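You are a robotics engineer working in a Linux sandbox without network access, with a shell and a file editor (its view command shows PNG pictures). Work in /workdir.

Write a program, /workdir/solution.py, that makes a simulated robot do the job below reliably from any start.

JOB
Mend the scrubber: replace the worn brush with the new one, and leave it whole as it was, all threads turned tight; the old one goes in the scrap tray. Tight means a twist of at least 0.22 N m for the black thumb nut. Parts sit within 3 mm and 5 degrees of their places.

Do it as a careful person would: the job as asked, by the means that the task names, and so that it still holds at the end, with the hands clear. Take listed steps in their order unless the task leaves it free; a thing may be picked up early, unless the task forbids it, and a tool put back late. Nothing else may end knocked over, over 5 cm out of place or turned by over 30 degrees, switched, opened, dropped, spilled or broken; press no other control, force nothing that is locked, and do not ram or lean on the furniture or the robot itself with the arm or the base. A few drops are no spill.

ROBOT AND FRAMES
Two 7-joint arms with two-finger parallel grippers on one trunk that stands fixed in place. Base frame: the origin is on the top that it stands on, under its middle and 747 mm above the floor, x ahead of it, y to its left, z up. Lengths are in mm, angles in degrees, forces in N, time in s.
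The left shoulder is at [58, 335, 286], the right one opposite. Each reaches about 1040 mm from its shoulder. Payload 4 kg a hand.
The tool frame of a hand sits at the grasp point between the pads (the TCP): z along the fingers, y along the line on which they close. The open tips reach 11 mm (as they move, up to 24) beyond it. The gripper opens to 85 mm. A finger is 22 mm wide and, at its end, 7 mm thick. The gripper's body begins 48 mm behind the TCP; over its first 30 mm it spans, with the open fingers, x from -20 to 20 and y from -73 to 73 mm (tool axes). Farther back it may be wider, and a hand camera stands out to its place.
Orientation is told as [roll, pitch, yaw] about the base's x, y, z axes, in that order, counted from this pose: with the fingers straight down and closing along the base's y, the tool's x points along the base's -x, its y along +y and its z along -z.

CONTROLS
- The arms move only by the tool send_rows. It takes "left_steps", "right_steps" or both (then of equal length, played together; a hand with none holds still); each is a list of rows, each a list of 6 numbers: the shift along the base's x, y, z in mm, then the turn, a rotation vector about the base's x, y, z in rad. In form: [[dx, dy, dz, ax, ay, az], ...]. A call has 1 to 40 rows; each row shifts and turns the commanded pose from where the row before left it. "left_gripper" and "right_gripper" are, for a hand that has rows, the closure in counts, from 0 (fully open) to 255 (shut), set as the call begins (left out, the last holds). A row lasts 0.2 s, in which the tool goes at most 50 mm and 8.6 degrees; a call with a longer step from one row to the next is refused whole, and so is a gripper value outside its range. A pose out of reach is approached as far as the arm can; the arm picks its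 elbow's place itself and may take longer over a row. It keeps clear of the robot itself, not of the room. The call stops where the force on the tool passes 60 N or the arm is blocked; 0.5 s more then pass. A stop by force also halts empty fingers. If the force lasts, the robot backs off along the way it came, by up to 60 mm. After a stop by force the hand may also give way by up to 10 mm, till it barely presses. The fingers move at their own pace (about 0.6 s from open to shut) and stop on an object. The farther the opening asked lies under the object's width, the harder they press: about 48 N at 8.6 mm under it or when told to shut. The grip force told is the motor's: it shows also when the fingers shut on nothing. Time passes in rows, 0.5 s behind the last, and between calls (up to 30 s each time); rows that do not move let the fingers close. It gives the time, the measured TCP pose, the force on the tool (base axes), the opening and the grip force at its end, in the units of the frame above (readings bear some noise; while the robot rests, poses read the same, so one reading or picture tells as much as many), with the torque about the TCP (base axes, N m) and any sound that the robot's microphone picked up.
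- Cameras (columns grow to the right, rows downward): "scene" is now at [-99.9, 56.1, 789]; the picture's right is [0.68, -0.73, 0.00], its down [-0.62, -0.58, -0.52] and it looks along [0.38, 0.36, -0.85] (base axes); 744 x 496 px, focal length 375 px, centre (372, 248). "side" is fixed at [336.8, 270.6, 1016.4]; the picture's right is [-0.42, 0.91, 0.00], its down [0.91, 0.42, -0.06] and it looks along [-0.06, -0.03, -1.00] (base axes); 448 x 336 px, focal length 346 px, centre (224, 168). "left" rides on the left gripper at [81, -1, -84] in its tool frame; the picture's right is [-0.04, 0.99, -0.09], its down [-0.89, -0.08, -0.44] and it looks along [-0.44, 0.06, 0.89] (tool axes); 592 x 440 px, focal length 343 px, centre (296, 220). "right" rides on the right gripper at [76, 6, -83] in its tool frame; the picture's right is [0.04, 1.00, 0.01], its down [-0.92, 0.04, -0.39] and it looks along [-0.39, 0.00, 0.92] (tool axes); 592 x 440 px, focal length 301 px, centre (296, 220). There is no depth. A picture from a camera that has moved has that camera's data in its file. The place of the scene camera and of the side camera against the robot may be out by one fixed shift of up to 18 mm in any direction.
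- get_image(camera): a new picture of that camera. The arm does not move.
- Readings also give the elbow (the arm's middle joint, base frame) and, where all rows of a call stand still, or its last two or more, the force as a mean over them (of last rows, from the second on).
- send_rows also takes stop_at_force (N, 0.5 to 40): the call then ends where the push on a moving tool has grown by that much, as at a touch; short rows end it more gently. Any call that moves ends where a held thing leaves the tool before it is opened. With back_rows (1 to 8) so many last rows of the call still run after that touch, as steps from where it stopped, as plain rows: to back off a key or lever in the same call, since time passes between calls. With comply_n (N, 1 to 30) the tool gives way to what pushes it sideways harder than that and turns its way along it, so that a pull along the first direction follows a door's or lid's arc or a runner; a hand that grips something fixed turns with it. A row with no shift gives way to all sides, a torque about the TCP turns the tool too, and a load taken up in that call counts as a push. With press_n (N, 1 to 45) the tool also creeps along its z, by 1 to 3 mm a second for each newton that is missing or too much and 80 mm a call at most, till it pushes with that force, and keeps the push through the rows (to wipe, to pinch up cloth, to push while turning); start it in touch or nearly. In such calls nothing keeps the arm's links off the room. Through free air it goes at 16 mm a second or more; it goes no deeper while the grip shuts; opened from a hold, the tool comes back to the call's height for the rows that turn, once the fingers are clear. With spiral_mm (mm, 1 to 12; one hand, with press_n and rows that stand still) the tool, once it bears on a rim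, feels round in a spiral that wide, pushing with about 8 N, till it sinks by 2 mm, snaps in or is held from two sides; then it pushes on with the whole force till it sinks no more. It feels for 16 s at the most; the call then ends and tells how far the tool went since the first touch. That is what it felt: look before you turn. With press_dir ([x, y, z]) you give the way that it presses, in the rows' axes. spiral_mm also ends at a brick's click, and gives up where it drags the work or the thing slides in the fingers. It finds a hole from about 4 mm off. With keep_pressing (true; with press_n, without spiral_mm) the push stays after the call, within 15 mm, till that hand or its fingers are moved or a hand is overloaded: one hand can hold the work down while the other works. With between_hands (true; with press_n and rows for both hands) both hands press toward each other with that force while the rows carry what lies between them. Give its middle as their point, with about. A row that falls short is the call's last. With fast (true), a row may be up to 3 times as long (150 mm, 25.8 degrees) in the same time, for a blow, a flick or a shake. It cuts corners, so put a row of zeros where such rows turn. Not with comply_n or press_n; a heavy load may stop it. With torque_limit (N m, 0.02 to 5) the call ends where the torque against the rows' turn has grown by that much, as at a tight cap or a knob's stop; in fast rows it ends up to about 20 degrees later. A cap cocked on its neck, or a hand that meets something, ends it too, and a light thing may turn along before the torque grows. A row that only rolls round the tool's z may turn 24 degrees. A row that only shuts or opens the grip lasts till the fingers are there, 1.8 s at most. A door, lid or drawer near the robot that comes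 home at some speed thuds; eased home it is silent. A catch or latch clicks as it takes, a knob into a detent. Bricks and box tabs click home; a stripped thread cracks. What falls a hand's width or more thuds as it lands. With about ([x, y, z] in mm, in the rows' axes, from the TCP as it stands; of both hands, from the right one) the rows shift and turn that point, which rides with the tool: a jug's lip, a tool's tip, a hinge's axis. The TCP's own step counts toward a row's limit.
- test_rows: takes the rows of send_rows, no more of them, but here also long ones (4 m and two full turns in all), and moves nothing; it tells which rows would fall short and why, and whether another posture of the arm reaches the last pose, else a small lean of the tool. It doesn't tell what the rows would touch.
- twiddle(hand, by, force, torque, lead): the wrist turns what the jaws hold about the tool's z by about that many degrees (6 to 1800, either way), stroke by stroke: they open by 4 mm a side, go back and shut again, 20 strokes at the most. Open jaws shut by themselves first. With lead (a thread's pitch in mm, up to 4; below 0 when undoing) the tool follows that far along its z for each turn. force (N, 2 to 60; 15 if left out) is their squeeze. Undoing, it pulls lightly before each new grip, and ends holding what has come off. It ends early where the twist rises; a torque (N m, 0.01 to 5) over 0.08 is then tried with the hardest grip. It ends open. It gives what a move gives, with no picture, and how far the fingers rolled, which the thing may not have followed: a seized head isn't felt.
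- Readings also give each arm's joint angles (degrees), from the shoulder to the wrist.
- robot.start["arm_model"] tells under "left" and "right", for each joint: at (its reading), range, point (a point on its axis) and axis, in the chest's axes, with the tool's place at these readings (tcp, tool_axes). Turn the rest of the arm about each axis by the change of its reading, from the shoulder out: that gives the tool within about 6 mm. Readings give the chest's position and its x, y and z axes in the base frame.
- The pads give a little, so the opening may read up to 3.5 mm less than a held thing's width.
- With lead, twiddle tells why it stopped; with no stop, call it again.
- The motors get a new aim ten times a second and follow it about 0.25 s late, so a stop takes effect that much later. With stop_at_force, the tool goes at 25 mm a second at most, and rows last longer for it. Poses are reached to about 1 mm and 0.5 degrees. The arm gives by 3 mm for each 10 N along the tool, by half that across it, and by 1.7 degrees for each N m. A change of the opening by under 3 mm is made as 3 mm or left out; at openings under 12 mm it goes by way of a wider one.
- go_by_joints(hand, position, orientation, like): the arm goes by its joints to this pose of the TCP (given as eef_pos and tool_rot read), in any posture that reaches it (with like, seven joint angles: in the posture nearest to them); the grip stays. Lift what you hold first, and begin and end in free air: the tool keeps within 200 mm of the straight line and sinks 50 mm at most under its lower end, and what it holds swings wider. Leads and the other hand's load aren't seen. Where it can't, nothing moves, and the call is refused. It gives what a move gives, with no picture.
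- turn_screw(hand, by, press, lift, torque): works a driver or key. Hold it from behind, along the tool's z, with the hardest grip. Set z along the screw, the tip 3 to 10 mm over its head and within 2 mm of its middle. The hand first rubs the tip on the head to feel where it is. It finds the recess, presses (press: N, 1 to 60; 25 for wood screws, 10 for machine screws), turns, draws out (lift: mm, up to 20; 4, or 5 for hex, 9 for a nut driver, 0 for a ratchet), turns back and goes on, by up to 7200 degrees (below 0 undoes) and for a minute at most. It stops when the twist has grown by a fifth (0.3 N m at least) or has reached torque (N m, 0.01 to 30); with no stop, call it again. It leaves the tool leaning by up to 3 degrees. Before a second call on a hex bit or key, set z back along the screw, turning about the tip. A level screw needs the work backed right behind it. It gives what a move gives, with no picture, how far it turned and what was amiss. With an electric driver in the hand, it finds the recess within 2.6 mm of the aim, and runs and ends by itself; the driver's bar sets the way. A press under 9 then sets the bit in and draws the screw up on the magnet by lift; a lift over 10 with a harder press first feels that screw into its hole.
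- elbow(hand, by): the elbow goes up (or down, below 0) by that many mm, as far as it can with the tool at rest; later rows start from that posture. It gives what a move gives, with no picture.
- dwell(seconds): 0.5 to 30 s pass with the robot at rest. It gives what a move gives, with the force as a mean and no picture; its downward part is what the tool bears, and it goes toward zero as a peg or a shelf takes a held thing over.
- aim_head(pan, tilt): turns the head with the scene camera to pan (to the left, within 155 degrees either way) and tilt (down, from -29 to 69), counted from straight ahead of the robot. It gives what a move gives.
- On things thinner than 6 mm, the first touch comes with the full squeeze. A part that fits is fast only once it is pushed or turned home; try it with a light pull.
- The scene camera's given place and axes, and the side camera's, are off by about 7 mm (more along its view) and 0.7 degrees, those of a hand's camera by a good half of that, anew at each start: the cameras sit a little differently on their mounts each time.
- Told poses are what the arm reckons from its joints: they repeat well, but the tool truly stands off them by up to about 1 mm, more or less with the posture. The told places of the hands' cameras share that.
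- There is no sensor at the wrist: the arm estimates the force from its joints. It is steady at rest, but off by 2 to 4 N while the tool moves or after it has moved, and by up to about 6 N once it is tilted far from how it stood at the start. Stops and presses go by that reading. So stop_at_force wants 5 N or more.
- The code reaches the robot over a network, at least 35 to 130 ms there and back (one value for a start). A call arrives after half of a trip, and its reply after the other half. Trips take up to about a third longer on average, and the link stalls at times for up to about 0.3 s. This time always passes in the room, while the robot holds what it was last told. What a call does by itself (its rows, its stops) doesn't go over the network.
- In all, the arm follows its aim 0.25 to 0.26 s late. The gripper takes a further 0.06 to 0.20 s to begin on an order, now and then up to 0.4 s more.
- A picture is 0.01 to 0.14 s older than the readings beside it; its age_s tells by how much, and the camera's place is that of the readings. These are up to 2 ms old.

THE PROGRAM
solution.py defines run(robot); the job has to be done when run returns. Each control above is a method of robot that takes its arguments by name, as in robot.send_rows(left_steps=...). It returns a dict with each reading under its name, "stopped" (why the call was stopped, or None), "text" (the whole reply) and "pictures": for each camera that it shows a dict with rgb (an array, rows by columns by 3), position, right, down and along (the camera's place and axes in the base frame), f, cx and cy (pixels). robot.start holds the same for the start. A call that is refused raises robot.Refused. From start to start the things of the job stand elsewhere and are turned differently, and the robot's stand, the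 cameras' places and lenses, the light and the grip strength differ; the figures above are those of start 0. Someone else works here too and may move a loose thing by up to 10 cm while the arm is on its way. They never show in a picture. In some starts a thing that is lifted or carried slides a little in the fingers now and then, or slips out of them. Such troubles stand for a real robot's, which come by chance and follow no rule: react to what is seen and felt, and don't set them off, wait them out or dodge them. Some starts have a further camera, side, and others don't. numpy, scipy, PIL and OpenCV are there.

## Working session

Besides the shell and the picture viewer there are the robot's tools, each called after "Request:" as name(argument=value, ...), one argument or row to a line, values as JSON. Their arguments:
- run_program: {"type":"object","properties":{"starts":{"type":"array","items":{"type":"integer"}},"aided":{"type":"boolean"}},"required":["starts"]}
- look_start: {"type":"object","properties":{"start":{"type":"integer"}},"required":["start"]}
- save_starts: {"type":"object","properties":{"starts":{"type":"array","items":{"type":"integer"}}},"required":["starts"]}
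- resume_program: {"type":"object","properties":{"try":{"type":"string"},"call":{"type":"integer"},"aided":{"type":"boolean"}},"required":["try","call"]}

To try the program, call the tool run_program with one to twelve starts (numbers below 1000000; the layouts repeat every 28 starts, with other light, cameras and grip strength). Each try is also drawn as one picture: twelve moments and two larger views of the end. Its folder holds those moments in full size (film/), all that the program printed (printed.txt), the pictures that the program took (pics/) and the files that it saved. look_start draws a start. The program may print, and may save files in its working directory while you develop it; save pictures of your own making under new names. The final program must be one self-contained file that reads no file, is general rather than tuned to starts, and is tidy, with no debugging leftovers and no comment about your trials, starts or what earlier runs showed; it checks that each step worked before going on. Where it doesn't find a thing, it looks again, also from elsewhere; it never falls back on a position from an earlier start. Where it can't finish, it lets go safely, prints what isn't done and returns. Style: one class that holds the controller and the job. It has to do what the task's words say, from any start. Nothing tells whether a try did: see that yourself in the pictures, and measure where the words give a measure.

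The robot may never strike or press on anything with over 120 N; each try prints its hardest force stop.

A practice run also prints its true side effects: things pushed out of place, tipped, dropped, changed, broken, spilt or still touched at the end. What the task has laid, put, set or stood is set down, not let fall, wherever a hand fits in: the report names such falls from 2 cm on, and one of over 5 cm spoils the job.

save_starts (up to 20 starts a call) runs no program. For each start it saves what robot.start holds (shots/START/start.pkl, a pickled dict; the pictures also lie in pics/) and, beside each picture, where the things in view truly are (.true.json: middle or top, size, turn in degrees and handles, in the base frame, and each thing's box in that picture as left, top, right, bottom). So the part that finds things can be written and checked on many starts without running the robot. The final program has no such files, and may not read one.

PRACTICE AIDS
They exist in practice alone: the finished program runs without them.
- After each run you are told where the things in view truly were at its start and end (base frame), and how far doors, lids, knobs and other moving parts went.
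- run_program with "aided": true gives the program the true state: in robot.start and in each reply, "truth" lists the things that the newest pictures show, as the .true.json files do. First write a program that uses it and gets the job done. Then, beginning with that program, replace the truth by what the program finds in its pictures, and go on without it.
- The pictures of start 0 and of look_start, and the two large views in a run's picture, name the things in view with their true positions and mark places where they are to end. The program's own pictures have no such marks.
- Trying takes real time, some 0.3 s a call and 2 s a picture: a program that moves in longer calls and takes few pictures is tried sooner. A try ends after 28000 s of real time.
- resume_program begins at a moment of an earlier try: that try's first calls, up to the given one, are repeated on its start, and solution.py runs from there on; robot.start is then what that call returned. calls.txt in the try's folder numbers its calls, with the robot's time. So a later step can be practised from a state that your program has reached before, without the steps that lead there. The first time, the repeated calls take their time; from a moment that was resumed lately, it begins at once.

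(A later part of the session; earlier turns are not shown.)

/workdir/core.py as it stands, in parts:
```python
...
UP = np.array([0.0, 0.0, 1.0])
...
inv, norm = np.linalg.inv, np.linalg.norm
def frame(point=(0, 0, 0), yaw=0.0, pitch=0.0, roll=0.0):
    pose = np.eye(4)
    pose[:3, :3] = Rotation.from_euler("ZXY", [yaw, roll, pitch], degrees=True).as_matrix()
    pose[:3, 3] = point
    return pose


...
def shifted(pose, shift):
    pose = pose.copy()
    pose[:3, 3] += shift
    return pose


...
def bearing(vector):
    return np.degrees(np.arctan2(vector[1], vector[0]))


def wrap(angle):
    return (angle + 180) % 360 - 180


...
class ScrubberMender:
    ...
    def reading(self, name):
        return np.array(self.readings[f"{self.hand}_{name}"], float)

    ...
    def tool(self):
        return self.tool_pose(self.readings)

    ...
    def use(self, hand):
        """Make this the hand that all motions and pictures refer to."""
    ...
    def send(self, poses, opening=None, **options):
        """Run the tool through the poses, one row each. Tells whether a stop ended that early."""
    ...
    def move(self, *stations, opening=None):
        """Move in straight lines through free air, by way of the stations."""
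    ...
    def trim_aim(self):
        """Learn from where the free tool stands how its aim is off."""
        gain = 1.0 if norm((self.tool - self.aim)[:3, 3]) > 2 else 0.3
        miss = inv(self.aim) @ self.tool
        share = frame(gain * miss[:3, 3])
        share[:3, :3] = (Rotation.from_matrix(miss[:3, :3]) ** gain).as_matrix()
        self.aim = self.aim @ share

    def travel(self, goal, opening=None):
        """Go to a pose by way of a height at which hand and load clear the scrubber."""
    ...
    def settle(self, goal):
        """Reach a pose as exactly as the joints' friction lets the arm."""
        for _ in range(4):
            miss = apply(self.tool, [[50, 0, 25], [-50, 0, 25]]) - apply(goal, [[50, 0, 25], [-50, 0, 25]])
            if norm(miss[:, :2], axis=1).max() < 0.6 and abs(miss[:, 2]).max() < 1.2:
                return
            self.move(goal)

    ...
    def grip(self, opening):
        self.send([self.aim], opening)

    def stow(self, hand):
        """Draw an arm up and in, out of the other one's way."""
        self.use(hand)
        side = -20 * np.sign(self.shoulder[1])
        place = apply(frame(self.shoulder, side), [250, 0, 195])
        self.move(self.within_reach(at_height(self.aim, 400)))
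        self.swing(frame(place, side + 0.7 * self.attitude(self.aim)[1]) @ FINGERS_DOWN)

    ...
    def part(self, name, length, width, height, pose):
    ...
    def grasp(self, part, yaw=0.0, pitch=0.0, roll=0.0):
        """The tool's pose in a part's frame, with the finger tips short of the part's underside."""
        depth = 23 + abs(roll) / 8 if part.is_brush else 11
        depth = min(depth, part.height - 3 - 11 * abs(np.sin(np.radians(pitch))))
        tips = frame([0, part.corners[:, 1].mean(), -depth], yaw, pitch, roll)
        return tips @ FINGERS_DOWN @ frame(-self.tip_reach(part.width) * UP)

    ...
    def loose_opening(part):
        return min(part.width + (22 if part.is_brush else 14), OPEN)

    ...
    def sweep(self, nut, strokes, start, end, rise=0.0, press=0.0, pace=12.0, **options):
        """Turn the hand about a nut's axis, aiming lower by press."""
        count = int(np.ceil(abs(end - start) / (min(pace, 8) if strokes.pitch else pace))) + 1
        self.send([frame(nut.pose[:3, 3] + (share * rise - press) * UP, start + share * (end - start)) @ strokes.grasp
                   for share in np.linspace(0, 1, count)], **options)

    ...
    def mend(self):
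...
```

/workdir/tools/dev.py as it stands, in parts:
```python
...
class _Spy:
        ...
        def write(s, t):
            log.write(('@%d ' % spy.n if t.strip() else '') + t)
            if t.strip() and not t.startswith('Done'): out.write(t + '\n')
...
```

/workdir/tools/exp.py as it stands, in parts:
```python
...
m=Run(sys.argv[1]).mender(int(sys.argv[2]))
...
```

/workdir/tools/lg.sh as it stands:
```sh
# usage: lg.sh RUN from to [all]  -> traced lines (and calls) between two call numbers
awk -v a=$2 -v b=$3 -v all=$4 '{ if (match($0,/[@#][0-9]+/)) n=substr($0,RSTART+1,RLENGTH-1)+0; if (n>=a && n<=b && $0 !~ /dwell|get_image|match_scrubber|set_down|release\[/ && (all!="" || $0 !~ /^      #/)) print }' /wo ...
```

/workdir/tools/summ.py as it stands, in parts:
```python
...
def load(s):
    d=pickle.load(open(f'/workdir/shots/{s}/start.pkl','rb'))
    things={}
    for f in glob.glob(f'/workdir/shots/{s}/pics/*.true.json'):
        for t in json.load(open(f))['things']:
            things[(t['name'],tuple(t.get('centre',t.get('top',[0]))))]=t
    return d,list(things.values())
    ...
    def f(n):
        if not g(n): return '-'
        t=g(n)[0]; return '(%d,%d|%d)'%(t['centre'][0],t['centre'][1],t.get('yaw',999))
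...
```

```bash
cd /workdir && cat tools/replay.py tools/calls.py tools/exp.py tmp/ed.py tools/summ.py; cat tmp/x1.py
```

```text
"""Offline access to a run's pictures, with the readings before each."""
import re, json, glob, sys, numpy as np, cv2, pickle, zlib
sys.path.insert(0, '/workdir')
from core import *
np.set_printoptions(precision=2, suppress=True, linewidth=180)
def pic(f):
    j = json.load(open(f[:-4] + '.json')); j['rgb'] = cv2.imread(f)[..., ::-1].copy(); j['file'] = f; return j
class Run:
    def __init__(s, run):
        s.d = d = sorted(glob.glob('/workdir/runs/%s' % run) or glob.glob('/workdir/runs/%s*' % run))[0]
        files = sorted([f for f in glob.glob(d + '/pics/*.png') if not f.split('/')[-1].startswith('000')], key=lambda f: int(f.split('/')[-1].split('_')[0]))
        s.P, last, k = {}, dict(w=85.), 0
        for l in open(d + '/log.txt'):
            m = re.match(r'\s+#(\d+) get_image', l)
            if m:
                if k < len(files): s.P[int(m[1])] = (files[k], last)
                k += 1; continue
            m = re.search(r'#\d+ t\d+ .*?(\[[-\d., ]+\]) (\[[-\d., ]+\]) F.* w([\d.]+)', l)
            if m: last = dict(pos=eval(m[1]), rot=eval(m[2]), w=float(m[3]))
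            m = re.search(r'#\d+ dwell (\[[-\d., ]+\]) (\[[-\d., ]+\])', l)
            if m: last = dict(pos=eval(m[1]), rot=eval(m[2]), w=last['w'])
        s.hand = 'left' if 'left' in files[-1].split('/')[-1] else 'right'
    def mender(s, n):
        f = [f for f in sorted(glob.glob(s.d + '/state*.pkl')) if int(re.search(r'state(\d+)', f)[1]) <= n][-1]
        m = ScrubberMender(Record(start={}, Refused=KeyError)); vars(m).update(pickle.loads(zlib.decompress(open(f, 'rb').read())))
        m.hand = s.hand
        return m
    def at(s, m, n):
        f, r = s.P[n]; h = s.hand
        m.readings = {h + '_eef_pos': r['pos'], h + '_tool_rot': r['rot'], h + '_gripper_width': r['w'], 'stopped': None, 'text': ''}
        m.robot.dwell = lambda seconds: m.readings
        m.robot.get_image = lambda camera: {'pictures': {h: pic(f)}}
        return m
    def show(s, ns, cols=3, w=420, out='/workdir/tmp/m1.png'):
        ims = [cv2.putText(cv2.resize(cv2.imread(s.P[n][0]), (w, w * 440 // 592), interpolation=cv2.INTER_AREA), str(n), (5, 20), 0, .6, (0, 255, 255), 2) for n in ns]
        ims += [ims[0] * 0] * (-len(ims) % cols)
        cv2.imwrite(out, np.vstack([np.hstack(ims[i:i + cols]) for i in range(0, len(ims), cols)]))
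if __name__ == '__main__':
    r = Run(sys.argv[1]); ns = []
    for a in sys.argv[4:]:
        lo, hi = (a.split('-') * 2)[:2]; ns += [n for n in r.P if int(lo) <= n <= int(hi)]
    r.show(ns, int(sys.argv[2]), int(sys.argv[3]))
import re,glob
def calls(run):
    out={}; tr=[]
    for l in open(glob.glob('/workdir/runs/%s/log.txt'%run)[0]):
        m=re.match(r'\s+#(\d+) t(\d+) (.*?) (\[[-\d., ]+\]) (\[[-\d., ]+\]) F(\[.*?\]) T([-\d.]+) w([\d.]+) ff(-?\d+) q(\[.*?\])(.*)',l)
        if m: out[int(m[1])]=dict(t=int(m[2]),a=m[3],p=eval(m[4]),r=eval(m[5]),F=eval(m[6]),T=float(m[7]),w=float(m[8]),ff=int(m[9]),q=eval(m[10]),x=m[11].strip())
        m=re.match(r'\s*@(\d+) (.*)',l)
        if m: tr.append((int(m[1]),m[2]))
    return out,tr
"""usage: exp.py RUN CALL expfile -> solution.py = core + saved state + experiment(m)"""
import sys,base64; sys.path.insert(0,'/workdir/tools')
from replay import *
m=Run(sys.argv[1]).mender(int(sys.argv[2]))
st={k:v for k,v in vars(m).items() if k not in('robot','readings')}
b=base64.b85encode(zlib.compress(pickle.dumps(st))).decode()
dev=open('/workdir/tools/dev.py').read().replace('try: m.mend()','try:\n        import base64; vars(m).update(_pk.loads(_zl.decompress(base64.b85decode(_STATE)))); experiment(m)')
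open('/workdir/solution.py','w').write(open('/workdir/core.py').read()+dev+'\n_STATE=%r\n'%b+open(sys.argv[3]).read())
def edit(pairs, path='/workdir/core.py'):
    s = open(path).read()
    for a, b in pairs:
        assert s.count(a) == 1, (s.count(a), a)
        s = s.replace(a, b)
    open(path, 'w').write(s)
import pickle,json,glob,sys,numpy as np
def load(s):
    d=pickle.load(open(f'/workdir/shots/{s}/start.pkl','rb'))
    things={}
    for f in glob.glob(f'/workdir/shots/{s}/pics/*.true.json'):
        for t in json.load(open(f))['things']:
            things[(t['name'],tuple(t.get('centre',t.get('top',[0]))))]=t
    return d,list(things.values())
if __name__=='__main__':
  for s in range(28):
    d,T=load(s)
    g=lambda n:[t for t in T if t['name']==n]
    def f(n):
        if not g(n): return '-'
        t=g(n)[0]; return '(%d,%d|%d)'%(t['centre'][0],t['centre'][1],t.get('yaw',999))
    b=g('scrubber base')[0]
    print(s,'side' in d['pictures'],'base',f('scrubber base'),b['size'][0],b['foot_top_z'][0],'worn',f('worn brush'),'new',f('new brush'),g('new brush') and g('new brush')[0].get('tilt'),'board',f('spares board'),'tray',f('scrap tray'),'leaf',f('boot scrubber leaflet'),{t['name'] for t in T}-{'scrubber base','worn brush','new brush','spares board','scrap tray','boot scrubber leaflet','black thumb nut','clamp bar','side brush','scrub scrap'} or '')
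def experiment(m):
    m.stow('right'); m.use('left'); R=m.robot
    k=3 if m.nuts[3].pose[0,3]<m.nuts[2].pose[0,3] else 2
    nut=m.nuts[k]; S=m.straddle(k); h0=np.mean(S.ends)+40
    def truth():
        T=R.get_image(camera='scene').get('truth',[])+R.get_image(camera='left').get('truth',[])
        b=[t for t in T if t['name']=='scrubber base'][0]
        n=min([t for t in T if t['name']=='black thumb nut'],key=lambda t:norm(np.array(t['centre'][:2])-nut.pose[:2,3]))
        return 'base %s %s nut %s'%(b['centre'][:2],b['yaw'],n['yaw'])
    def T(): return m.reading('ft_torque')[2]
    def go(h,press=0,n=3,**o): return m.send([frame(nut.pose[:3,3]-press*UP,h)@S.grasp]*n,**o)
    print(truth())
    m.take_nut(nut,S,h0); o=[]
    for i in range(3): m.readings=R.dwell(seconds=1); o.append(T())
    print('rest',np.array(o)); o=[]
    for i in range(1,11): go(h0-3*i); o.append(T())
    print('A',np.array(o),truth())
    m.take_nut(nut,S,h0); go(h0,6); o=[]
    for i in range(1,11): go(h0-3*i,6); o.append([T(),m.reading('contact_force')[2],m.tool[2,3]])
    print('B',np.array(o).T,truth())
    m.take_nut(nut,S,h0-80); go(h0-80,6); o=[]
    for i in range(1,11): go(h0-80+3*i,6); o.append([T(),m.reading('contact_force')[2],m.tool[2,3]])
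    print('undo',np.array(o).T,truth())
    m.grip(m.loose_opening(nut))
    for pace in (9,4):
        for lim in (.1,.15,.2,.3):
            o=[]
            for j in range(2):
                m.move(frame(nut.pose[:3,3],h0)@S.grasp)
                m.sweep(nut,S,h0,h0-90,pace=pace,torque_limit=lim); o.append(round(wrap(h0-bearing(m.tool[:3,0]))))
            print('air',pace,lim,o)
```

```bash
cd /workdir && grep -n "tighten\|start_thread\|Mishap\|Done" runs/011_start56/log.txt | cut -c1-150 | head -50
```

```text
125:@113 Mishap: the new brush was not found.
252:@227 Mishap: the new brush was not found.
354:@315 Done: find the scrubber, the tray and the new brush.
457:@403 Done: take off the first nut.
529:@462 Done: take off the second nut.
555:@480 Done: take off the clamp bar.
607:@521 Done: put the worn brush in the tray.
644:@549 Done: fit the new brush.
682:@578 Done: fit the clamp bar.
724:  @611 start_thread[0,{cost=9.51 grasp=<9.6 0.0 12.1 y0.0 t24.0> pitch=24 ends=[-75.91,44.09]}] ->  
803:  @689 tighten[0,{cost=9.51 grasp=<10.0 -0.1 11.9 y0.0 t24.0> pitch=24 ends=[-75.91,44.09]}] ->  
816:@700 Done: fit and tighten the first nut.
853:  @728 start_thread[1,{cost=4.56 grasp=<0.0 0.0 12.7 y0.0 t0.0> pitch=0 ends=[-140.80,59.20]}] ->  
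901:@775 Mishap: the fingers did not close on the thumb nut.
930:@800 Mishap: the scrubber was not found again.
958:@824 Mishap: the scrubber was not found again.
986:@848 Mishap: the scrubber was not found again.
1015:@873 Mishap: the scrubber was not found again.
1019:@875 Not done: fit and tighten the second nut; check that the third nut is tight; check that the fourth nut is tight.
```

```bash
cd /workdir && tail -40 runs/011_start61/log.txt | cut -c1-260
```

```text
      #433 t631 go_by_joints [612.0, -565.8, 231.4] [-0.1, 30.1, -85.0] F[1.6, 0.6, 1.5] T-0.13 w85.1 ff0 q[-35, 63, -2, 24, -23, 112, 124] 
      #434 t633 [0, 4] [629.1, -577.8, 152.6] [0.0, 30.0, -85.0] F[-0.1, 0.7, 2.4] T-0.26 w85.1 ff0 q[-35, 70, -2, 23, -22, 106, 126] 
      #435 dwell [629.0, -577.7, 152.4] [0.0, 30.0, -85.0]
      #436 get_image
      #437 t635 go_by_joints [604.8, -611.8, 145.8] [0.0, 30.1, -85.0] F[1.9, 0.6, 2.2] T-0.17 w85.1 ff0 q[-38, 70, -2, 24, -21, 107, 130] 
      #438 dwell [604.9, -611.9, 145.9] [0.0, 30.0, -85.0]
      #439 get_image
@439 Mishap: the new brush was not found.
      #440 t637 [0, 1] [604.9, -611.9, 145.9] [0.0, 30.0, -85.0] F[2.0, 0.8, 2.3] T-0.23 w85.1 ff0 q[-38, 70, -2, 23, -21, 107, 130] 
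      #441 t638 [3] [596.5, -604.6, 196.3] [0.0, 29.9, -85.0] F[0.7, 1.4, 3.6] T-0.21 w85.1 ff0 q[-38, 66, -2, 24, -21, 110, 128] 
  @441 let_go[] ->  
  @441 match_scrubber[shot,[400,0,79.00],900] -> [0.94,<518.6 -517.9 79.0 y48.0 t0.0>,1.05] 
  @441 match_scrubber[shot,[400,0,79.00],900] -> [1.00,<521.8 -496.0 79.0 y48.0 t0.0>,1.10] 
  @441 match_scrubber[shot,[400,0,79.00],900] -> [0.64,<1127.8 353.7 79.0 y12.0 t0.0>,1.10] 
  @441 match_scrubber[shot,[400,0,79.00],900] -> [0.96,<513.5 -515.1 79.0 y48.0 t0.0>,1.10] 
      #442 t650 [4] [295.1, 244.4, 399.8] [-0.2, -0.1, 112.5] F[-0.7, 0.6, 0.9] T0.1 w85.1 ff0 q[19, -9, 0, 97, 0, 91, 48] 
      #443 t652 go_by_joints [294.7, 244.0, 480.7] [-0.1, 0.2, 126.8] F[-1.9, 1.8, -2.2] T-0.09 w85.1 ff0 q[18, -7, -2, 81, 0, 106, 34] 
      #444 t654 [7] [548.7, -568.9, 340.9] [0.4, 29.9, -84.9] F[1.1, 0.6, 2.5] T-0.35 w85.1 ff0 q[-46, 54, -39, 27, 4, 118, 114] ['right hand out of reach, approached as far as the arm can: row 5 (row 5: joint 6 at its end (1 is at the shoulder); short by 8.0 
@444 Mishap: the arm did not get there (out of reach).
      #445 t655 [0, 1] [548.7, -568.6, 341.2] [0.4, 29.9, -84.9] F[1.1, 0.6, 2.9] T-0.34 w85.1 ff0 q[-46, 54, -39, 27, 4, 118, 114] 
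      #446 t655 [3] [545.0, -565.6, 351.1] [0.8, 29.5, -85.2] F[1.8, 0.9, 2.2] T0.0 w85.1 ff0 q[-47, 53, -39, 29, 3, 117, 113] ['right hand out of reach, approached as far as the arm can: row 1 (row 1: joint 6 at its end (1 is at the shoulder); short by 16.0 m
@446 Mishap while letting go: the arm did not get there (out of reach).
      #447 t656 [0, 1] [545.0, -565.5, 351.5] [0.8, 29.5, -85.2] F[1.8, 0.8, 2.0] T0.02 w85.1 ff0 q[-47, 53, -39, 29, 3, 117, 113] 
      #448 t657 [3] [542.2, -562.9, 359.5] [0.8, 29.5, -85.2] F[1.3, -0.1, 1.0] T-0.46 w85.1 ff0 q[-47, 52, -40, 28, 3, 118, 113] ['right hand out of reach, approached as far as the arm can: row 1 (row 1: joint 6 at its end (1 is at the shoulder); short by 18.
@448 Mishap while letting go: the arm did not get there (out of reach).
  @448 match_scrubber[shot,[400,0,79.00],900] -> [0.94,<518.6 -517.9 79.0 y48.0 t0.0>,1.05] 
  @448 match_scrubber[shot,[400,0,79.00],900] -> [1.00,<521.8 -496.0 79.0 y48.0 t0.0>,1.10] 
  @448 match_scrubber[shot,[400,0,79.00],900] -> [0.64,<1127.8 353.7 79.0 y12.0 t0.0>,1.10] 
  @448 match_scrubber[shot,[400,0,79.00],900] -> [0.96,<513.5 -515.1 79.0 y48.0 t0.0>,1.10] 
      #449 t669 [4] [295.4, 244.4, 400.0] [-0.1, 0.1, 126.7] F[-2.0, 1.4, 0.6] T-0.07 w85.1 ff0 q[17, -9, -2, 97, 0, 91, 34] 
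      #450 t670 go_by_joints [295.0, 244.3, 481.1] [0.0, 0.0, 136.6] F[-0.2, 1.1, -0.3] T-0.17 w85.1 ff0 q[16, -7, -3, 81, 0, 106, 24] 
      #451 t671 [2] [541.3, -562.6, 364.8] [1.6, 29.4, -84.8] F[1.6, 1.2, 2.4] T-0.34 w85.1 ff0 q[-47, 52, -40, 29, 3, 118, 113] ['right hand out of reach, approached as far as the arm can: row 1 (row 1: joint 6 at its end (1 is at the shoulder); short by 15.0
@451 Mishap: the arm did not get there (out of reach).
      #452 t672 [0, 1] [541.4, -562.6, 364.6] [1.6, 29.4, -84.8] F[1.7, 1.1, 2.4] T-0.32 w85.1 ff0 q[-47, 52, -40, 28, 3, 118, 113] 
      #453 t673 [3] [538.0, -561.1, 373.0] [2.0, 29.1, -85.1] F[0.3, 0.8, 2.2] T-0.34 w85.1 ff0 q[-48, 50, -40, 29, 2, 117, 112] ['right hand out of reach, approached as far as the arm can: row 1 (row 1: joint 6 at its end (1 is at the shoulder); short by 18.0
@453 Mishap while letting go: the arm did not get there (out of reach).
      #454 t674 [0, 1] [538.1, -560.9, 373.2] [2.0, 29.1, -85.1] F[0.3, 0.8, 2.2] T-0.35 w85.1 ff0 q[-48, 50, -40, 29, 2, 118, 112] 
      #455 t674 [3] [534.5, -559.1, 383.2] [2.8, 29.0, -85.2] F[0.3, -0.2, 2.2] T-0.45 w85.1 ff0 q[-49, 50, -44, 30, 4, 117, 111] ['right hand out of reach, approached as far as the arm can: row 1 (row 1: joint 6 at its end (1 is at the shoulder); short by 17.
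@455 Mishap while letting go: the arm did not get there (out of reach).
@455 Not done: find the scrubber, the tray and the new brush; take off the first nut; take off the second nut; take off the clamp bar; put the worn brush in the tray; fit the new brush; fit the clamp bar; fit and tighten the first nut; fit and tighten the seco
```

```bash
cd /workdir && W=175 sh tools/lg.sh 011_start56 722 778 1; echo; W=175 sh tools/lg.sh 011_start56 664 692 1
```

```text
#722 t1286 [6.0,11] [291.6,243.1,107.5] [0.2,-0.2,-121.2] F[-1.7,2.1,-0.9] T0.1 w27.6 ff44 q[34,14,16,139,-8,28,-69] ['row 8']
#723 t1288 [6.0,7] [291.5,242.8,106.9] [0.2,-0.2,-121.2] F[-1.3,1.4,-1.0] T0.08 w27.6 ff44 q[34,14,16,139,-8,28,-69] ['row 4']
#724 t1290 [12,9] [291.3,242.3,103.5] [0.2,-0.2,-121.2] F[-1.2,2.5,1.2] T0.14 w27.6 ff44 q[33,14,16,139,-9,27,-69] ['row 8']
#725 t1292 [12,6] [291.3,242.3,103.5] [0.2,-0.2,-121.2] F[-1.3,2.8,1.1] T0.14 w27.6 ff44 q[33,14,16,139,-9,27,-69] ['row 6']
@725 offer[<291.0 242.2 92.5 y59.2>] -> -1.63 
#726 t1296 [0.5,18] [291.6,242.6,102.8] [0.3,0.0,39.2] F[-1.2,1.1,4.1] T0.11 w27.6 ff44 q[-11,19,-39,137,25,30,93] 
#727 t1297 [3] [291.1,242.5,102.8] [0.3,-0.1,39.2] F[1.3,2.5,-5.6] T0.05 w27.6 ff44 q[-11,19,-39,138,25,30,93] 
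#728 t1298 [1] [291.1,242.5,102.8] [0.3,-0.1,39.2] F[-1.8,2.8,1.2] T0.07 w27.6 ff44 q[-11,19,-39,138,25,30,93] 
@728 comes_off[] -> False 
@728 start_thread[1,{cost=4.56 grasp=<0.0 0.0 12.7 y0.0> pitch=0 ends=[-140.80,59.20]}] ->  
#729 t1299 [128,1] [291.5,242.4,103.0] [-0.2,-0.2,39.2] F[0.0,0.7,0.1] T0.05 w42.4 ff0 q[-11,19,-39,138,25,29,93] 
#730 t1303 [18] [291.8,243.3,102.7] [0.1,0.1,-120.6] F[0.9,0.9,-2.1] T0.02 w42.4 ff0 q[32,14,15,139,-8,27,-71] 
#731 t1304 [255,1] [291.6,243.4,102.7] [-0.1,0.1,-120.9] F[-1.6,2.6,-1.0] T0.03 w28.1 ff44 q[32,15,14,139,-8,27,-71] 
#732 t1310 [0.5,24] [290.3,241.8,102.1] [0.2,0.2,38.8] F[-4.0,-3.3,2.8] T-0.07 w28.1 ff44 q[-12,20,-40,138,26,30,92] 
#733 t1312 [128,1] [290.3,241.7,102.0] [0.2,0.2,38.6] F[-1.3,-1.8,-0.2] T-0.06 w42.8 ff0 q[-12,20,-40,138,26,30,92] 
#734 t1316 [18] [291.1,242.8,102.0] [-0.1,-0.2,-120.7] F[-0.6,0.9,-1.2] T-0.02 w42.8 ff0 q[32,15,14,139,-8,27,-70] 
#735 t1317 [255,1] [291.3,242.7,102.0] [-0.1,-0.2,-120.9] F[-0.5,0.7,-0.9] T0.01 w28.3 ff44 q[32,15,14,139,-8,27,-70] 
#736 t1323 [0.5,24] [291.0,242.2,101.4] [0.0,-0.2,38.8] F[-1.4,-0.2,2.2] T0.05 w28.3 ff44 q[-12,20,-40,138,27,29,91] 
#737 t1324 [128,1] [290.9,242.2,101.3] [0.0,-0.2,38.7] F[-0.7,-0.5,-1.4] T0.03 w42.0 ff0 q[-12,20,-40,138,27,29,91] 
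#738 t1328 [18] [292.0,242.6,101.4] [-0.2,0.0,-121.0] F[-0.6,3.3,-0.9] T0.08 w42.0 ff0 q[32,15,14,139,-8,27,-70] 
#739 t1330 [255,1] [291.6,242.9,101.4] [-0.1,0.0,-120.9] F[-1.3,3.0,-0.6] T0.06 w27.6 ff44 q[32,15,14,139,-8,27,-70] 
#740 t1335 [0.5,24] [290.7,242.2,100.6] [-0.2,0.0,38.9] F[-0.5,2.4,0.6] T0.01 w27.6 ff44 q[-12,20,-40,138,27,29,91] 
#741 t1336 [128,1] [290.6,242.2,100.6] [-0.1,0.0,38.9] F[-0.3,1.7,0.5] T0.04 w42.4 ff0 q[-12,20,-40,138,27,29,91] 
#742 t1340 [18] [291.0,243.3,100.8] [0.3,-0.1,-121.1] F[-2.3,-0.4,-1.3] T0.08 w42.4 ff0 q[32,15,14,140,-8,26,-70] 
#743 t1342 [255,1] [291.5,243.0,100.9] [-0.2,0.0,-121.2] F[-2.9,0.5,-1.2] T0.07 w28.1 ff44 q[32,15,14,139,-8,27,-70] 
#744 t1347 [0.5,24] [290.7,242.0,100.3] [-0.1,0.0,38.9] F[-1.1,1.7,3.8] T0.07 w28.1 ff44 q[-13,20,-41,138,28,29,90] 
#745 t1348 [128,1] [290.5,242.0,99.3] [-0.1,0.0,38.8] F[-1.2,0.7,0.1] T0.05 w42.8 ff0 q[-12,20,-41,138,28,29,90] 
#746 t1352 [18] [291.3,242.4,99.6] [0.0,-0.1,-121.0] F[-1.2,2.0,-1.1] T0.11 w42.8 ff0 q[32,15,14,139,-8,26,-70] 
#747 t1354 [255,1] [291.3,242.4,99.7] [0.0,-0.1,-121.1] F[-0.8,1.9,-0.8] T0.11 w28.3 ff43 q[32,15,14,139,-8,26,-70] 
#748 t1359 [0.5,24] [291.3,242.4,99.1] [0.1,-0.1,38.6] F[-1.5,0.1,-1.2] T0.05 w28.3 ff44 q[-13,20,-41,138,28,29,90] 
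#749 t1360 [128,1] [291.3,242.4,99.1] [0.1,-0.1,38.6] F[-1.2,0.5,-1.2] T0.07 w42.0 ff0 q[-12,20,-41,138,28,29,90] 
#750 t1364 [18] [291.4,242.5,99.5] [0.0,-0.2,-121.1] F[-2.4,0.0,-1.2] T0.13 w42.0 ff0 q[31,15,14,139,-8,26,-70] 
#751 t1365 [255,1] [291.3,242.5,99.5] [0.0,-0.2,-121.2] F[-2.7,0.2,-0.5] T0.15 w27.6 ff45 q[31,15,14,139,-8,26,-70] 
#752 t1370 [0.5,24] [291.3,242.4,98.8] [0.2,0.0,38.5] F[-0.9,2.4,2.7] T0.17 w27.6 ff44 q[-13,21,-42,138,29,30,89] 
#753 t1371 [128,1] [291.1,242.5,98.6] [-0.1,-0.1,38.7] F[0.1,1.8,-1.6] T0.08 w42.4 ff0 q[-13,21,-42,138,29,29,89] 
#754 t1376 [18] [291.0,242.7,98.6] [-0.1,0.0,-120.9] F[-1.4,1.2,-0.3] T0.13 w42.4 ff0 q[32,15,14,139,-8,26,-70] 
#755 t1377 [255,1] [291.2,242.6,98.8] [-0.1,-0.1,-121.2] F[-2.0,0.6,-0.5] T0.07 w28.1 ff44 q[32,15,13,139,-8,26,-70] 
#756 t1382 [0.5,24] [291.0,242.4,98.1] [0.1,-0.1,38.6] F[-1.1,1.9,2.0] T0.02 w28.1 ff44 q[-13,21,-42,138,29,29,88] 
#757 t1384 [128,1] [291.4,242.4,97.0] [0.1,-0.1,38.5] F[-1.5,2.2,-1.1] T0.07 w42.8 ff0 q[-13,21,-42,138,30,29,88] 
#758 t1388 [18] [291.4,243.0,97.7] [0.0,-0.1,-121.2] F[-2.0,0.7,-0.3] T0.08 w42.8 ff0 q[32,16,14,140,-8,26,-70] 
#759 t1389 [255,1] [291.3,243.1,97.7] [0.0,-0.1,-121.3] F[-2.3,1.0,0.1] T0.09 w28.3 ff44 q[32,16,14,140,-8,26,-70] 
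#760 t1394 [0.5,24] [290.6,242.2,96.9] [0.0,0.0,38.6] F[-1.0,1.3,-1.2] T0.1 w28.3 ff44 q[-13,21,-42,138,30,29,88] 
#761 t1395 [128,1] [290.6,242.2,96.9] [0.0,0.0,38.6] F[-0.2,1.3,-1.4] T0.12 w42.0 ff0 q[-13,21,-42,138,30,29,88] 
#762 t1399 [18] [291.1,242.5,97.7] [0.2,0.1,-120.8] F[0.1,1.4,-2.0] T0.07 w42.0 ff0 q[32,15,14,140,-8,25,-70] 
#763 t1400 [255,1] [291.2,242.3,97.7] [0.1,0.1,-121.1] F[-0.7,2.0,-1.7] T0.07 w27.6 ff43 q[32,15,14,140,-8,26,-70] 
#764 t1407 [0.5,24] [291.4,242.6,97.0] [-0.1,0.2,39.1] F[-1.9,-0.2,0.3] T0.3 w28.1 ff44 q[-14,21,-42,138,30,29,88] 
#765 t1408 [128,1] [291.3,242.7,95.8] [-0.2,0.2,38.5] F[-1.8,0.1,-0.5] T0.1 w42.8 ff0 q[-14,22,-42,138,30,29,88] 
#766 t1412 [18] [291.3,242.7,97.5] [-0.1,0.1,-121.0] F[-0.6,-0.2,-1.6] T0.15 w42.8 ff0 q[32,16,13,139,-8,26,-70] 
#767 t1414 [255,1] [291.1,242.8,97.5] [-0.1,0.1,-121.2] F[-0.8,-0.2,-0.7] T0.09 w28.1 ff43 q[32,16,13,140,-8,26,-70] 
#768 t1419 [0.5,24] [291.7,241.8,97.0] [0.0,-0.1,38.6] F[-1.2,2.2,6.9] T0.21 w28.1 ff43 q[-13,21,-42,138,30,29,88] 
#769 t1420 [128,1] [290.7,242.5,95.8] [0.0,-0.1,38.6] F[0.4,0.6,-0.3] T0.09 w42.0 ff0 q[-13,21,-42,138,30,29,87] 
#770 t1424 [18] [291.4,242.4,97.5] [0.0,-0.1,-121.2] F[-0.3,0.6,-1.2] T0.05 w42.0 ff0 q[31,16,13,140,-8,26,-70] 
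#771 t1426 [255,1] [291.9,242.3,97.8] [0.1,-0.1,-121.5] F[1.9,-0.7,-1.6] T-0.18 w28.3 ff44 q[31,16,13,139,-8,26,-70] 
#772 t1430 [0.5,24] [291.1,242.5,96.7] [0.0,0.1,103.8] F[0.5,1.6,-0.4] T0.04 w0.0 ff29 q[1,18,-24,139,16,26,38] ['row 17: the held thing left the tool']
#773 t1431 [128,1] [291.4,242.5,96.6] [0.0,0.1,103.8] F[0.8,2.1,-0.7] T0.01 w42.4 ff0 q[1,18,-24,139,16,26,38] ['heard: thud,thud']
#774 t1434 [13] [291.9,242.3,97.4] [0.1,0.0,-120.6] F[-1.5,2.2,-1.7] T0.04 w42.8 ff0 q[32,16,13,140,-8,25,-70] 
#775 t1435 [255,1] [291.8,242.3,97.3] [0.1,0.1,-120.7] F[-1.5,2.2,-1.6] T0.04 w0.0 ff33 q[32,16,13,140,-8,25,-70] 
@775 Mishap: the fingers did not close on the nut.
#776 t1436 [213,1] [291.8,242.3,97.3] [0.1,0.1,-120.7] F[-1.3,2.2,-1.8] T0.03 w13.9 ff0 q[32,16,13,140,-8,25,-70] 
#777 t1438 [3] [291.3,242.8,147.9] [0.2,0.1,-120.7] F[-1.7,1.8,-3.9] T-0.02 w13.9 ff0 q[35,7,16,135,-3,38,-76] 
@777 let_go[] ->  
@777 plan_strokes[1] -> {cost=4.56 grasp=<0.0 0.0 12.7 y0.0> pitch=0 ends=[-140.80,59.20]} 
#778 t1443 go_by_joints [291.5,242.5,147.8] [-0.2,0.0,139.3] F[-0.7,2.2,-1.2] T0.0 w13.9 ff0 q[22,7,2,134,0,38,20] 

#664 t1194 [128,1] [206.1,278.5,96.9] [0.0,-24.0,104.0] F[0.5,2.2,-0.1] T0.08 w42.4 ff0 q[32,22,-16,141,26,43,6] 
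#665 t1198 [17] [211.0,295.5,97.1] [0.3,-24.1,-135.7] F[-2.0,0.0,-1.2] T0.1 w42.4 ff0 q[-8,21,6,141,-22,41,-11] 
#666 t1199 [255,1] [210.9,295.6,97.0] [0.3,-24.1,-135.8] F[-1.7,-0.6,-1.3] T0.08 w27.1 ff44 q[-8,21,6,141,-22,41,-11] 
#667 t1202 [0.5,16] [213.2,286.1,96.8] [0.2,-24.0,164.0] F[-2.7,2.0,0.0] T0.0 w27.1 ff43 q[12,24,-5,134,2,46,-2] ['row 9: TQ']
#668 t1203 [128,1] [213.2,286.1,96.8] [0.2,-24.0,164.0] F[-2.9,1.5,-0.8] T-0.03 w42.4 ff0 q[12,24,-5,134,2,46,-2] 
#669 t1205 [9] [211.4,295.4,97.6] [0.2,-23.9,-135.7] F[-0.4,1.4,0.3] T0.06 w42.4 ff0 q[-8,21,6,141,-22,41,-11] 
#670 t1207 [255,1] [211.1,295.5,97.0] [0.2,-23.9,-135.7] F[-1.2,1.5,0.9] T0.14 w27.1 ff44 q[-8,21,6,142,-22,41,-11] 
#671 t1210 [0.5,11] [214.0,289.2,96.6] [0.2,-24.1,-175.8] F[-3.0,0.5,4.7] T0.23 w27.1 ff44 q[5,23,-1,135,-6,45,-6] 
#672 t1211 [128,1] [214.0,289.1,95.7] [0.2,-24.1,-175.8] F[-2.0,0.5,1.2] T0.16 w42.4 ff0 q[5,24,-1,135,-6,45,-6] 
#673 t1213 [6] [211.3,296.1,96.8] [-0.1,-24.1,-135.5] F[-1.6,1.5,-2.4] T0.15 w42.4 ff0 q[-8,21,6,141,-21,41,-11] 
#674 t1214 [255,1] [211.1,295.8,96.9] [-0.1,-24.1,-135.7] F[-1.8,1.9,-1.1] T0.14 w28.3 ff44 q[-8,21,6,141,-21,41,-11] 
#675 t1218 [0.5,16] [206.0,278.5,96.4] [0.1,-24.1,103.9] F[1.6,-0.1,2.6] T0.26 w28.3 ff43 q[32,22,-16,140,26,43,6] 
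#676 t1219 [128,1] [206.0,278.5,96.3] [0.1,-24.1,103.9] F[1.5,1.4,-0.8] T0.18 w42.0 ff0 q[32,22,-16,140,26,43,6] 
#677 t1223 [17] [211.0,295.4,97.0] [0.0,-23.9,-135.8] F[0.2,0.6,-1.9] T0.09 w42.0 ff0 q[-8,21,6,141,-21,41,-12] 
#678 t1224 [255,1] [210.8,295.4,96.9] [-0.1,-23.9,-135.8] F[-0.2,0.5,-2.0] T0.05 w28.3 ff44 q[-8,21,6,141,-21,41,-12] 
#679 t1226 [0.5,16] [213.3,290.0,96.6] [-0.2,-24.3,-170.9] F[0.2,2.1,-0.1] T-0.05 w27.1 ff44 q[4,23,-1,136,-7,45,-7] ['row 7: TQ']
#680 t1227 [128,1] [213.3,290.0,96.5] [-0.2,-24.3,-170.8] F[-0.3,1.6,-0.4] T0.18 w42.4 ff0 q[4,23,0,136,-7,45,-7] 
#681 t1229 [6] [210.5,295.5,96.6] [-0.2,-24.1,-135.4] F[-0.2,0.1,-0.8] T0.11 w42.4 ff0 q[-8,21,6,141,-21,41,-12] 
#682 t1230 [255,1] [210.6,295.5,96.6] [-0.1,-24.1,-135.7] F[-0.9,-0.1,-0.7] T0.19 w28.1 ff44 q[-8,21,6,141,-21,41,-11] 
#683 t1232 [0.5,11] [212.1,294.6,96.5] [-0.2,-24.1,-147.6] F[-1.3,0.3,-0.5] T-0.12 w27.6 ff44 q[-4,22,4,139,-16,43,-10] ['row 5: TQ']
#684 t1234 [128,1] [212.1,294.6,96.5] [-0.2,-24.2,-147.0] F[-1.4,0.4,-0.6] T0.07 w42.4 ff0 q[-5,22,4,139,-16,43,-10] 
#685 t1235 [3] [210.9,295.0,97.1] [0.2,-24.1,-135.2] F[-1.4,1.3,0.4] T0.17 w42.4 ff0 q[-9,21,6,142,-22,41,-11] 
#686 t1236 [255,1] [210.6,295.1,97.1] [0.2,-24.1,-135.3] F[-3.6,2.6,0.1] T0.43 w28.3 ff44 q[-9,21,6,142,-22,41,-11] 
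#687 t1238 [0.5,11] [212.8,293.9,96.9] [0.0,-24.1,-146.9] F[-2.7,0.0,-2.9] T-0.16 w27.1 ff44 q[-5,22,4,139,-17,43,-10] ['row 5: TQ']
#688 t1239 [128,1] [212.7,294.0,96.9] [0.0,-24.1,-146.3] F[-2.8,0.6,-3.0] T0.21 w42.4 ff0 q[-5,22,4,139,-17,43,-10] 
#689 t1240 [3] [212.4,294.0,131.7] [0.0,-24.1,-146.3] F[-1.8,0.4,-2.8] T0.1 w42.4 ff0 q[-4,15,5,137,-14,51,-14] 
@689 tighten[0,{cost=9.51 grasp=<10.0 -0.1 11.9 y0.0 t24.0> pitch=24 ends=[-75.91,44.09]}] ->  
#690 t1244 go_by_joints [213.6,280.7,210.4] [-4.0,-0.6,-131.4] F[-1.3,0.3,-2.5] T-0.1 w42.4 ff0 q[23,-10,3,135,2,59,-69] 
#691 t1247 go_by_joints [213.9,271.0,262.5] [0.1,15.0,-121.2] F[-1.2,-0.1,-4.1] T-0.11 w42.4 ff0 q[45,-16,-2,130,15,71,-111] 
#692 t1248 [0,2] [214.3,270.7,262.3] [0.1,15.0,-120.6] F[-1.8,-0.3,-2.8] T-0.13 w85.2 ff0 q[45,-16,-2,130,15,71,-112] 
```

```bash
cd /workdir && grep -n "" runs/011_start56/calls.txt | sed -n '768,774p' | cut -c1-150; python3 - <<'E'
import sys; sys.path.insert(0,'tools')
from summ import load
d,T=load(0)
for t in T:
    if t['name'] in('scrubber base','black thumb nut'): print(t)
E
cat > tmp/x2.py <<'E'
def experiment(m):
    R=m.robot; m.hand='left'; m.readings=R.start; m.aim=m.tool
    nut=m.nuts[1]; S=Record(grasp=m.grasp(nut,0,0),pitch=0,ends=(-140.8,59.2))
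    nut.pose=frame((m.tool@inv(S.grasp))[:3,3]); nut.mounted=True; h0=59.2
    def truth():
        T=R.get_image(camera='left').get('truth',[])
        b=[t for t in T if t['name']=='scrubber base'][0]
        n=min([t for t in T if t['name']=='black thumb nut'],key=lambda t:norm(np.array(t['centre'][:2])-nut.pose[:2,3]))
        return 'base %s %s nut %s %s'%(b['centre'],b['yaw'],n['centre'][2],n['yaw'])
    def T(): return m.reading('ft_torque')[2]
    def stroke(under,by,pace,press=.5,**o):
        m.grip(m.loose_opening(nut)); m.sweep(nut,S,bearing(m.tool[:3,0]),h0); m.trim_aim()
        m.grip(nut.width-under); t0=T(); ff=m.reading('finger_force')
        m.sweep(nut,S,h0,h0-by,0,press,pace,**o)
        print('under %s by %s pace %s press %s %s: ff %s T %s->%s Fz %s turned %.1f %s | %s'%(under,by,pace,press,o,ff,t0,T(),m.reading('contact_force')[2],h0-bearing(m.tool[:3,0]),bool(m.readings['stopped']),truth()))
    print(truth())
    for v in VARIANTS: stroke(*v[:4],**(dict(torque_limit=v[4]) if len(v)>4 else {}))
VARIANTS=[(3.5,27,9,.5),(3.5,45,9,.5,.2),(20,18,9,.5,.5),(20,27,9,.5,.5),(20,27,9,.5,.3)]
E
python3 tools/exp.py 011_start56 770 tmp/x2.py
```

```text
768:768 1418.8 s send_rows
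769:769 1420.0 s send_rows
770:770 1424.1 s send_rows
771:771 1425.7 s send_rows
772:772 1429.5 s send_rows
773:773 1430.8 s send_rows
774:774 1434.0 s send_rows
{'name': 'scrubber base', 'centre': [289.0, 346.0, 36.0], 'size': [227.0, 170.0, 85.0], 'yaw': 62.0, 'tilt': 0, 'foot_top_z': [-7.0, 78.0], 'box': [45, 0, 95, 142]}
{'name': 'black thumb nut', 'centre': [290.0, 243.0, 78.0], 'size': [28.0, 28.0, 17.0], 'yaw': -59.0, 'tilt': 0, 'foot_top_z': [70.0, 87.0]}
{'name': 'black thumb nut', 'centre': [203.0, 289.0, 77.0], 'size': [28.0, 28.0, 17.0], 'yaw': 107.0, 'tilt': 0, 'foot_top_z': [69.0, 86.0]}
{'name': 'black thumb nut', 'centre': [376.0, 403.0, 76.0], 'size': [28.0, 28.0, 17.0], 'yaw': 62.0, 'tilt': 0, 'foot_top_z': [68.0, 85.0], 'box': [0, 102, 17, 136]}
{'name': 'black thumb nut', 'centre': [289.0, 449.0, 76.0], 'size': [28.0, 28.0, 17.0], 'yaw': 62.0, 'tilt': 0, 'foot_top_z': [68.0, 85.0], 'box': [0, 0, 34, 16]}
```

Request:
resume_program(
  try="011_start56",
  call=770,
  aided=true,
)

```text
start 56: the program ran to its end; ended at 1449 s after 26 calls; force stops 0; side effects: scrub nut0 is still touched; scrub base hangs over the edge; picture: runs/013_start56/film.png
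truly, at the start (base frame, mm): scrubber base middle [289.0, 346.0, 36.0], turned 62.0 degrees; new brush middle [275.0, 683.0, 28.0], turned 101.0 degrees; clamp bar middle [247.0, 266.0, 63.0], turned 62.0 degrees; side brush middle [326.0, 415.0, 31.0], turned -118.0 degrees; clamp bar middle [332.0, 426.0, 63.0], turned -118.0 degrees; black thumb nut middle [290.0, 243.0, 78.0], turned -59.0 degrees; black thumb nut middle [203.0, 289.0, 77.0], turned 107.0 degrees; black thumb nut middle [376.0, 403.0, 76.0], turned 62.0 degrees; black thumb nut middle [289.0, 449.0, 76.0], turned 62.0 degrees; worn brush middle [250.0, 272.0, 31.0], turned 62.0 degrees; scrub scrap top [184.0, 132.0, -3.0], turned 62.0 degrees; scrap tray middle [184.0, 132.0, 10.0], turned 62.0 degrees; spares board middle [303.0, 664.0, -3.0], turned 53.0 degrees
truly, at the end (base frame, mm): scrubber base middle [396.0, 224.0, 33.0], turned -44.0 degrees; new brush middle [340.0, 278.0, 32.0], turned -44.0 degrees; clamp bar middle [333.0, 286.0, 64.0], turned -44.0 degrees; side brush middle [452.0, 169.0, 25.0], turned 136.0 degrees; clamp bar middle [463.0, 160.0, 57.0], turned 136.0 degrees; black thumb nut middle [298.0, 251.0, 79.0], turned 32.0 degrees; black thumb nut middle [366.0, 322.0, 77.0], turned -28.0 degrees; black thumb nut middle [429.0, 125.0, 71.0], turned -44.0 degrees; black thumb nut middle [497.0, 196.0, 69.0], turned -44.0 degrees; worn brush middle [191.0, 127.0, 25.0], turned 62.0 degrees; scrub scrap top [184.0, 132.0, -3.0], turned 62.0 degrees; scrap tray middle [184.0, 132.0, 10.0], turned 62.0 degrees; spares board middle [303.0, 664.0, -3.0], turned 53.0 degrees
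base [395.0, 271.0, 33.0] -14.0 nut 76.0 62.0
under 3.5 by 27 pace 9 press 0.5 {}: ff 16.8 T 0.02->0.3 Fz -0.6 turned 27.0 False | base [394.0, 271.0, 33.0] -15.0 nut 76.0 61.0
under 3.5 by 45 pace 9 press 0.5 {'torque_limit': 0.2}: ff 17.2 T -0.07->0.37 Fz 1.5 turned 44.8 False | base [395.0, 269.0, 33.0] -15.0 nut 76.0 61.0
under 20 by 18 pace 9 press 0.5 {'torque_limit': 0.5}: ff 43.5 T 0.04->0.22 Fz 4.2 turned 17.4 False | base [395.0, 265.0, 33.0] -19.0 nut 77.0 57.0
under 20 by 27 pace 9 press 0.5 {'torque_limit': 0.5}: ff 43.8 T 0.29->-0.29 Fz 1.0 turned 18.9 True | base [400.0, 239.0, 33.0] -33.0 nut 78.0 42.0
under 20 by 27 pace 9 press 0.5 {'torque_limit': 0.3}: ff 43.6 T 0.02->-0.54 Fz -1.0 turned 9.8 True | base [396.0, 224.0, 33.0] -44.0 nut 79.0 32.0
```

```bash
cd /workdir
cat > tmp/x3.py <<'E'
def experiment(m):
    R=m.robot; m.use('right'); T0=R.start['truth']
    b=[t for t in T0 if t['name']=='scrubber base'][0]; m.scale=b['size'][0]/240; m.bench=b['foot_top_z'][0]
    hand,idle=('left','right') if b['centre'][1]>0 else ('right','left')
    m.stow(idle); m.use(hand)
    N=[t for t in T0 if t['name']=='black thumb nut' and abs(wrap(t['yaw']-b['yaw']))<2] or [t for t in T0 if t['name']=='black thumb nut']
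    n=min(N,key=lambda t:abs(norm(np.array(t['centre'][:2])-m.shoulder[:2])-450))
    nut=m.part('thumb nut',30,30,18,frame([*n['centre'][:2],n['foot_top_z'][1]]))
    S=Record(grasp=m.grasp(nut,0,0),pitch=0); h0=bearing(nut.pose[:3,3]-m.shoulder)+60
    goal=frame(nut.pose[:3,3],h0)@S.grasp
    m.travel(shifted(goal,40*UP),m.loose_opening(nut)); m.move(goal); m.settle(goal)
    def truth():
        T=R.get_image(camera=hand).get('truth',[])
        bb=[t for t in T if t['name']=='scrubber base'][0]
        nn=min([t for t in T if t['name']=='black thumb nut'],key=lambda t:norm(np.array(t['centre'][:2])-nut.pose[:2,3]))
        return 'base %d nut %d'%(wrap(b['yaw']-bb['yaw']),wrap(bb['yaw']-nn['yaw']))
    def T(): return m.reading('ft_torque')[2]
    def head(): return h0+wrap(bearing(m.tool[:3,0])-h0)
    def stroke(under,angles,lim=None,start=0):
        m.grip(m.loose_opening(nut)); m.sweep(nut,S,head(),h0-start); m.trim_aim()
        m.grip(nut.width-under); t0=T()
        m.send([frame(nut.pose[:3,3],h0-start-a)@S.grasp for a in np.cumsum(angles)],**(dict(torque_limit=lim) if lim else {}))
        return '%s%.0f(%.2f>%.2f)'%('*' if m.readings['stopped'] else '',h0-start-head(),t0,T())
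    def P(s): open('res.txt','a').write(s+'\n')
    P('s %.3f %s'%(m.scale,truth()))
    P('light '+stroke(3.5,[0]+[9]*3)+' ff%.0f '%m.reading('finger_force')+truth()+' | '+stroke(3.5,[0]+[9]*2)+' '+truth())
    for name,lead in (('none',[]),('still',[0]*4),('slow',[.5]*4)):
        P(name+' '+' '.join('%s:%s'%(l,stroke(3.5,lead+[6]*3,l)) for l in (.1,.15,.2,.3))+' '+truth())
    P('undo '+stroke(20,[-9]*7,start=63)+' '+truth())
    o=[]
    for l in (.1,.15,.2,.3):
        o.append('%s:%s %s'%(l,stroke(3.5,[0]+[9]*9,l),truth())); stroke(20,[-9]*7,start=63)
    P('mid '+' '.join(o))
    P('down '+stroke(3.5,[0]+[9]*9)+' '+truth())
    P('full '+' | '.join(stroke(20,[0]*3+[3]*4,l)+' '+truth() for l in (.2,.3,.4,.5,.7,1.)))
    m.grip(m.loose_opening(nut)); m.move(shifted(m.aim,40*UP))
E
cat > tools/exp0.py <<'E'
"""usage: exp0.py expfile -> solution.py = core + experiment(m), no saved state"""
import sys
dev=open('/workdir/tools/dev.py').read().replace('try: m.mend()','try: experiment(m)')
open('/workdir/solution.py','w').write(open('/workdir/core.py').read()+dev+open(sys.argv[1]).read())
E
python3 tools/exp0.py tmp/x3.py; python3 -c "import solution"; python3 - <<'E'
import sys; sys.path.insert(0,'/workdir/tools')
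from summ import load
for s in range(28):
    d,T=load(s); b=[t for t in T if t['name']=='scrubber base'][0]
    print(s,[int((b['yaw']-t['yaw']+180)%360-180) for t in T if t['name']=='black thumb nut'],end='; ')
E
```

```text
0 [121, -45, 0, 0]; 1 [0, 68, 0, 0]; 2 [0, 0, 0, 0]; 3 [-105, 65, 0, 0]; 4 [0, 0, 0, 0]; 5 [-117, -120, 0, 0]; 6 [-36, 0, 0, 0]; 7 [110, 155, 0, 0]; 8 [0, -132, 0, 0]; 9 [88, 0, 0, 0]; 10 [0, -37, 0, 0]; 11 [-46, 0, 0, 0]; 12 [58, 0, 0, 0]; 13 [-171, 0, 0, 0]; 14 [-36, 0, 0, 0]; 15 [-78, 0, 0, 0]; 16 [-170, -147, 0, 0]; 17 [-152, 140, 0, 0]; 18 [0, -4, 0, 0]; 19 [1, 0, 0, 0]; 20 [0, 69, 0, 0]; 21 [150, 0, 0, 0]; 22 [21, 0, 0, 0]; 23 [0, -151, 0, 0]; 24 [-6, 152, 0, 0]; 25 [0, 0, 0, 0]; 26 [0, 85, 0, 0]; 27 [0, -133, 0, 0]; 
```

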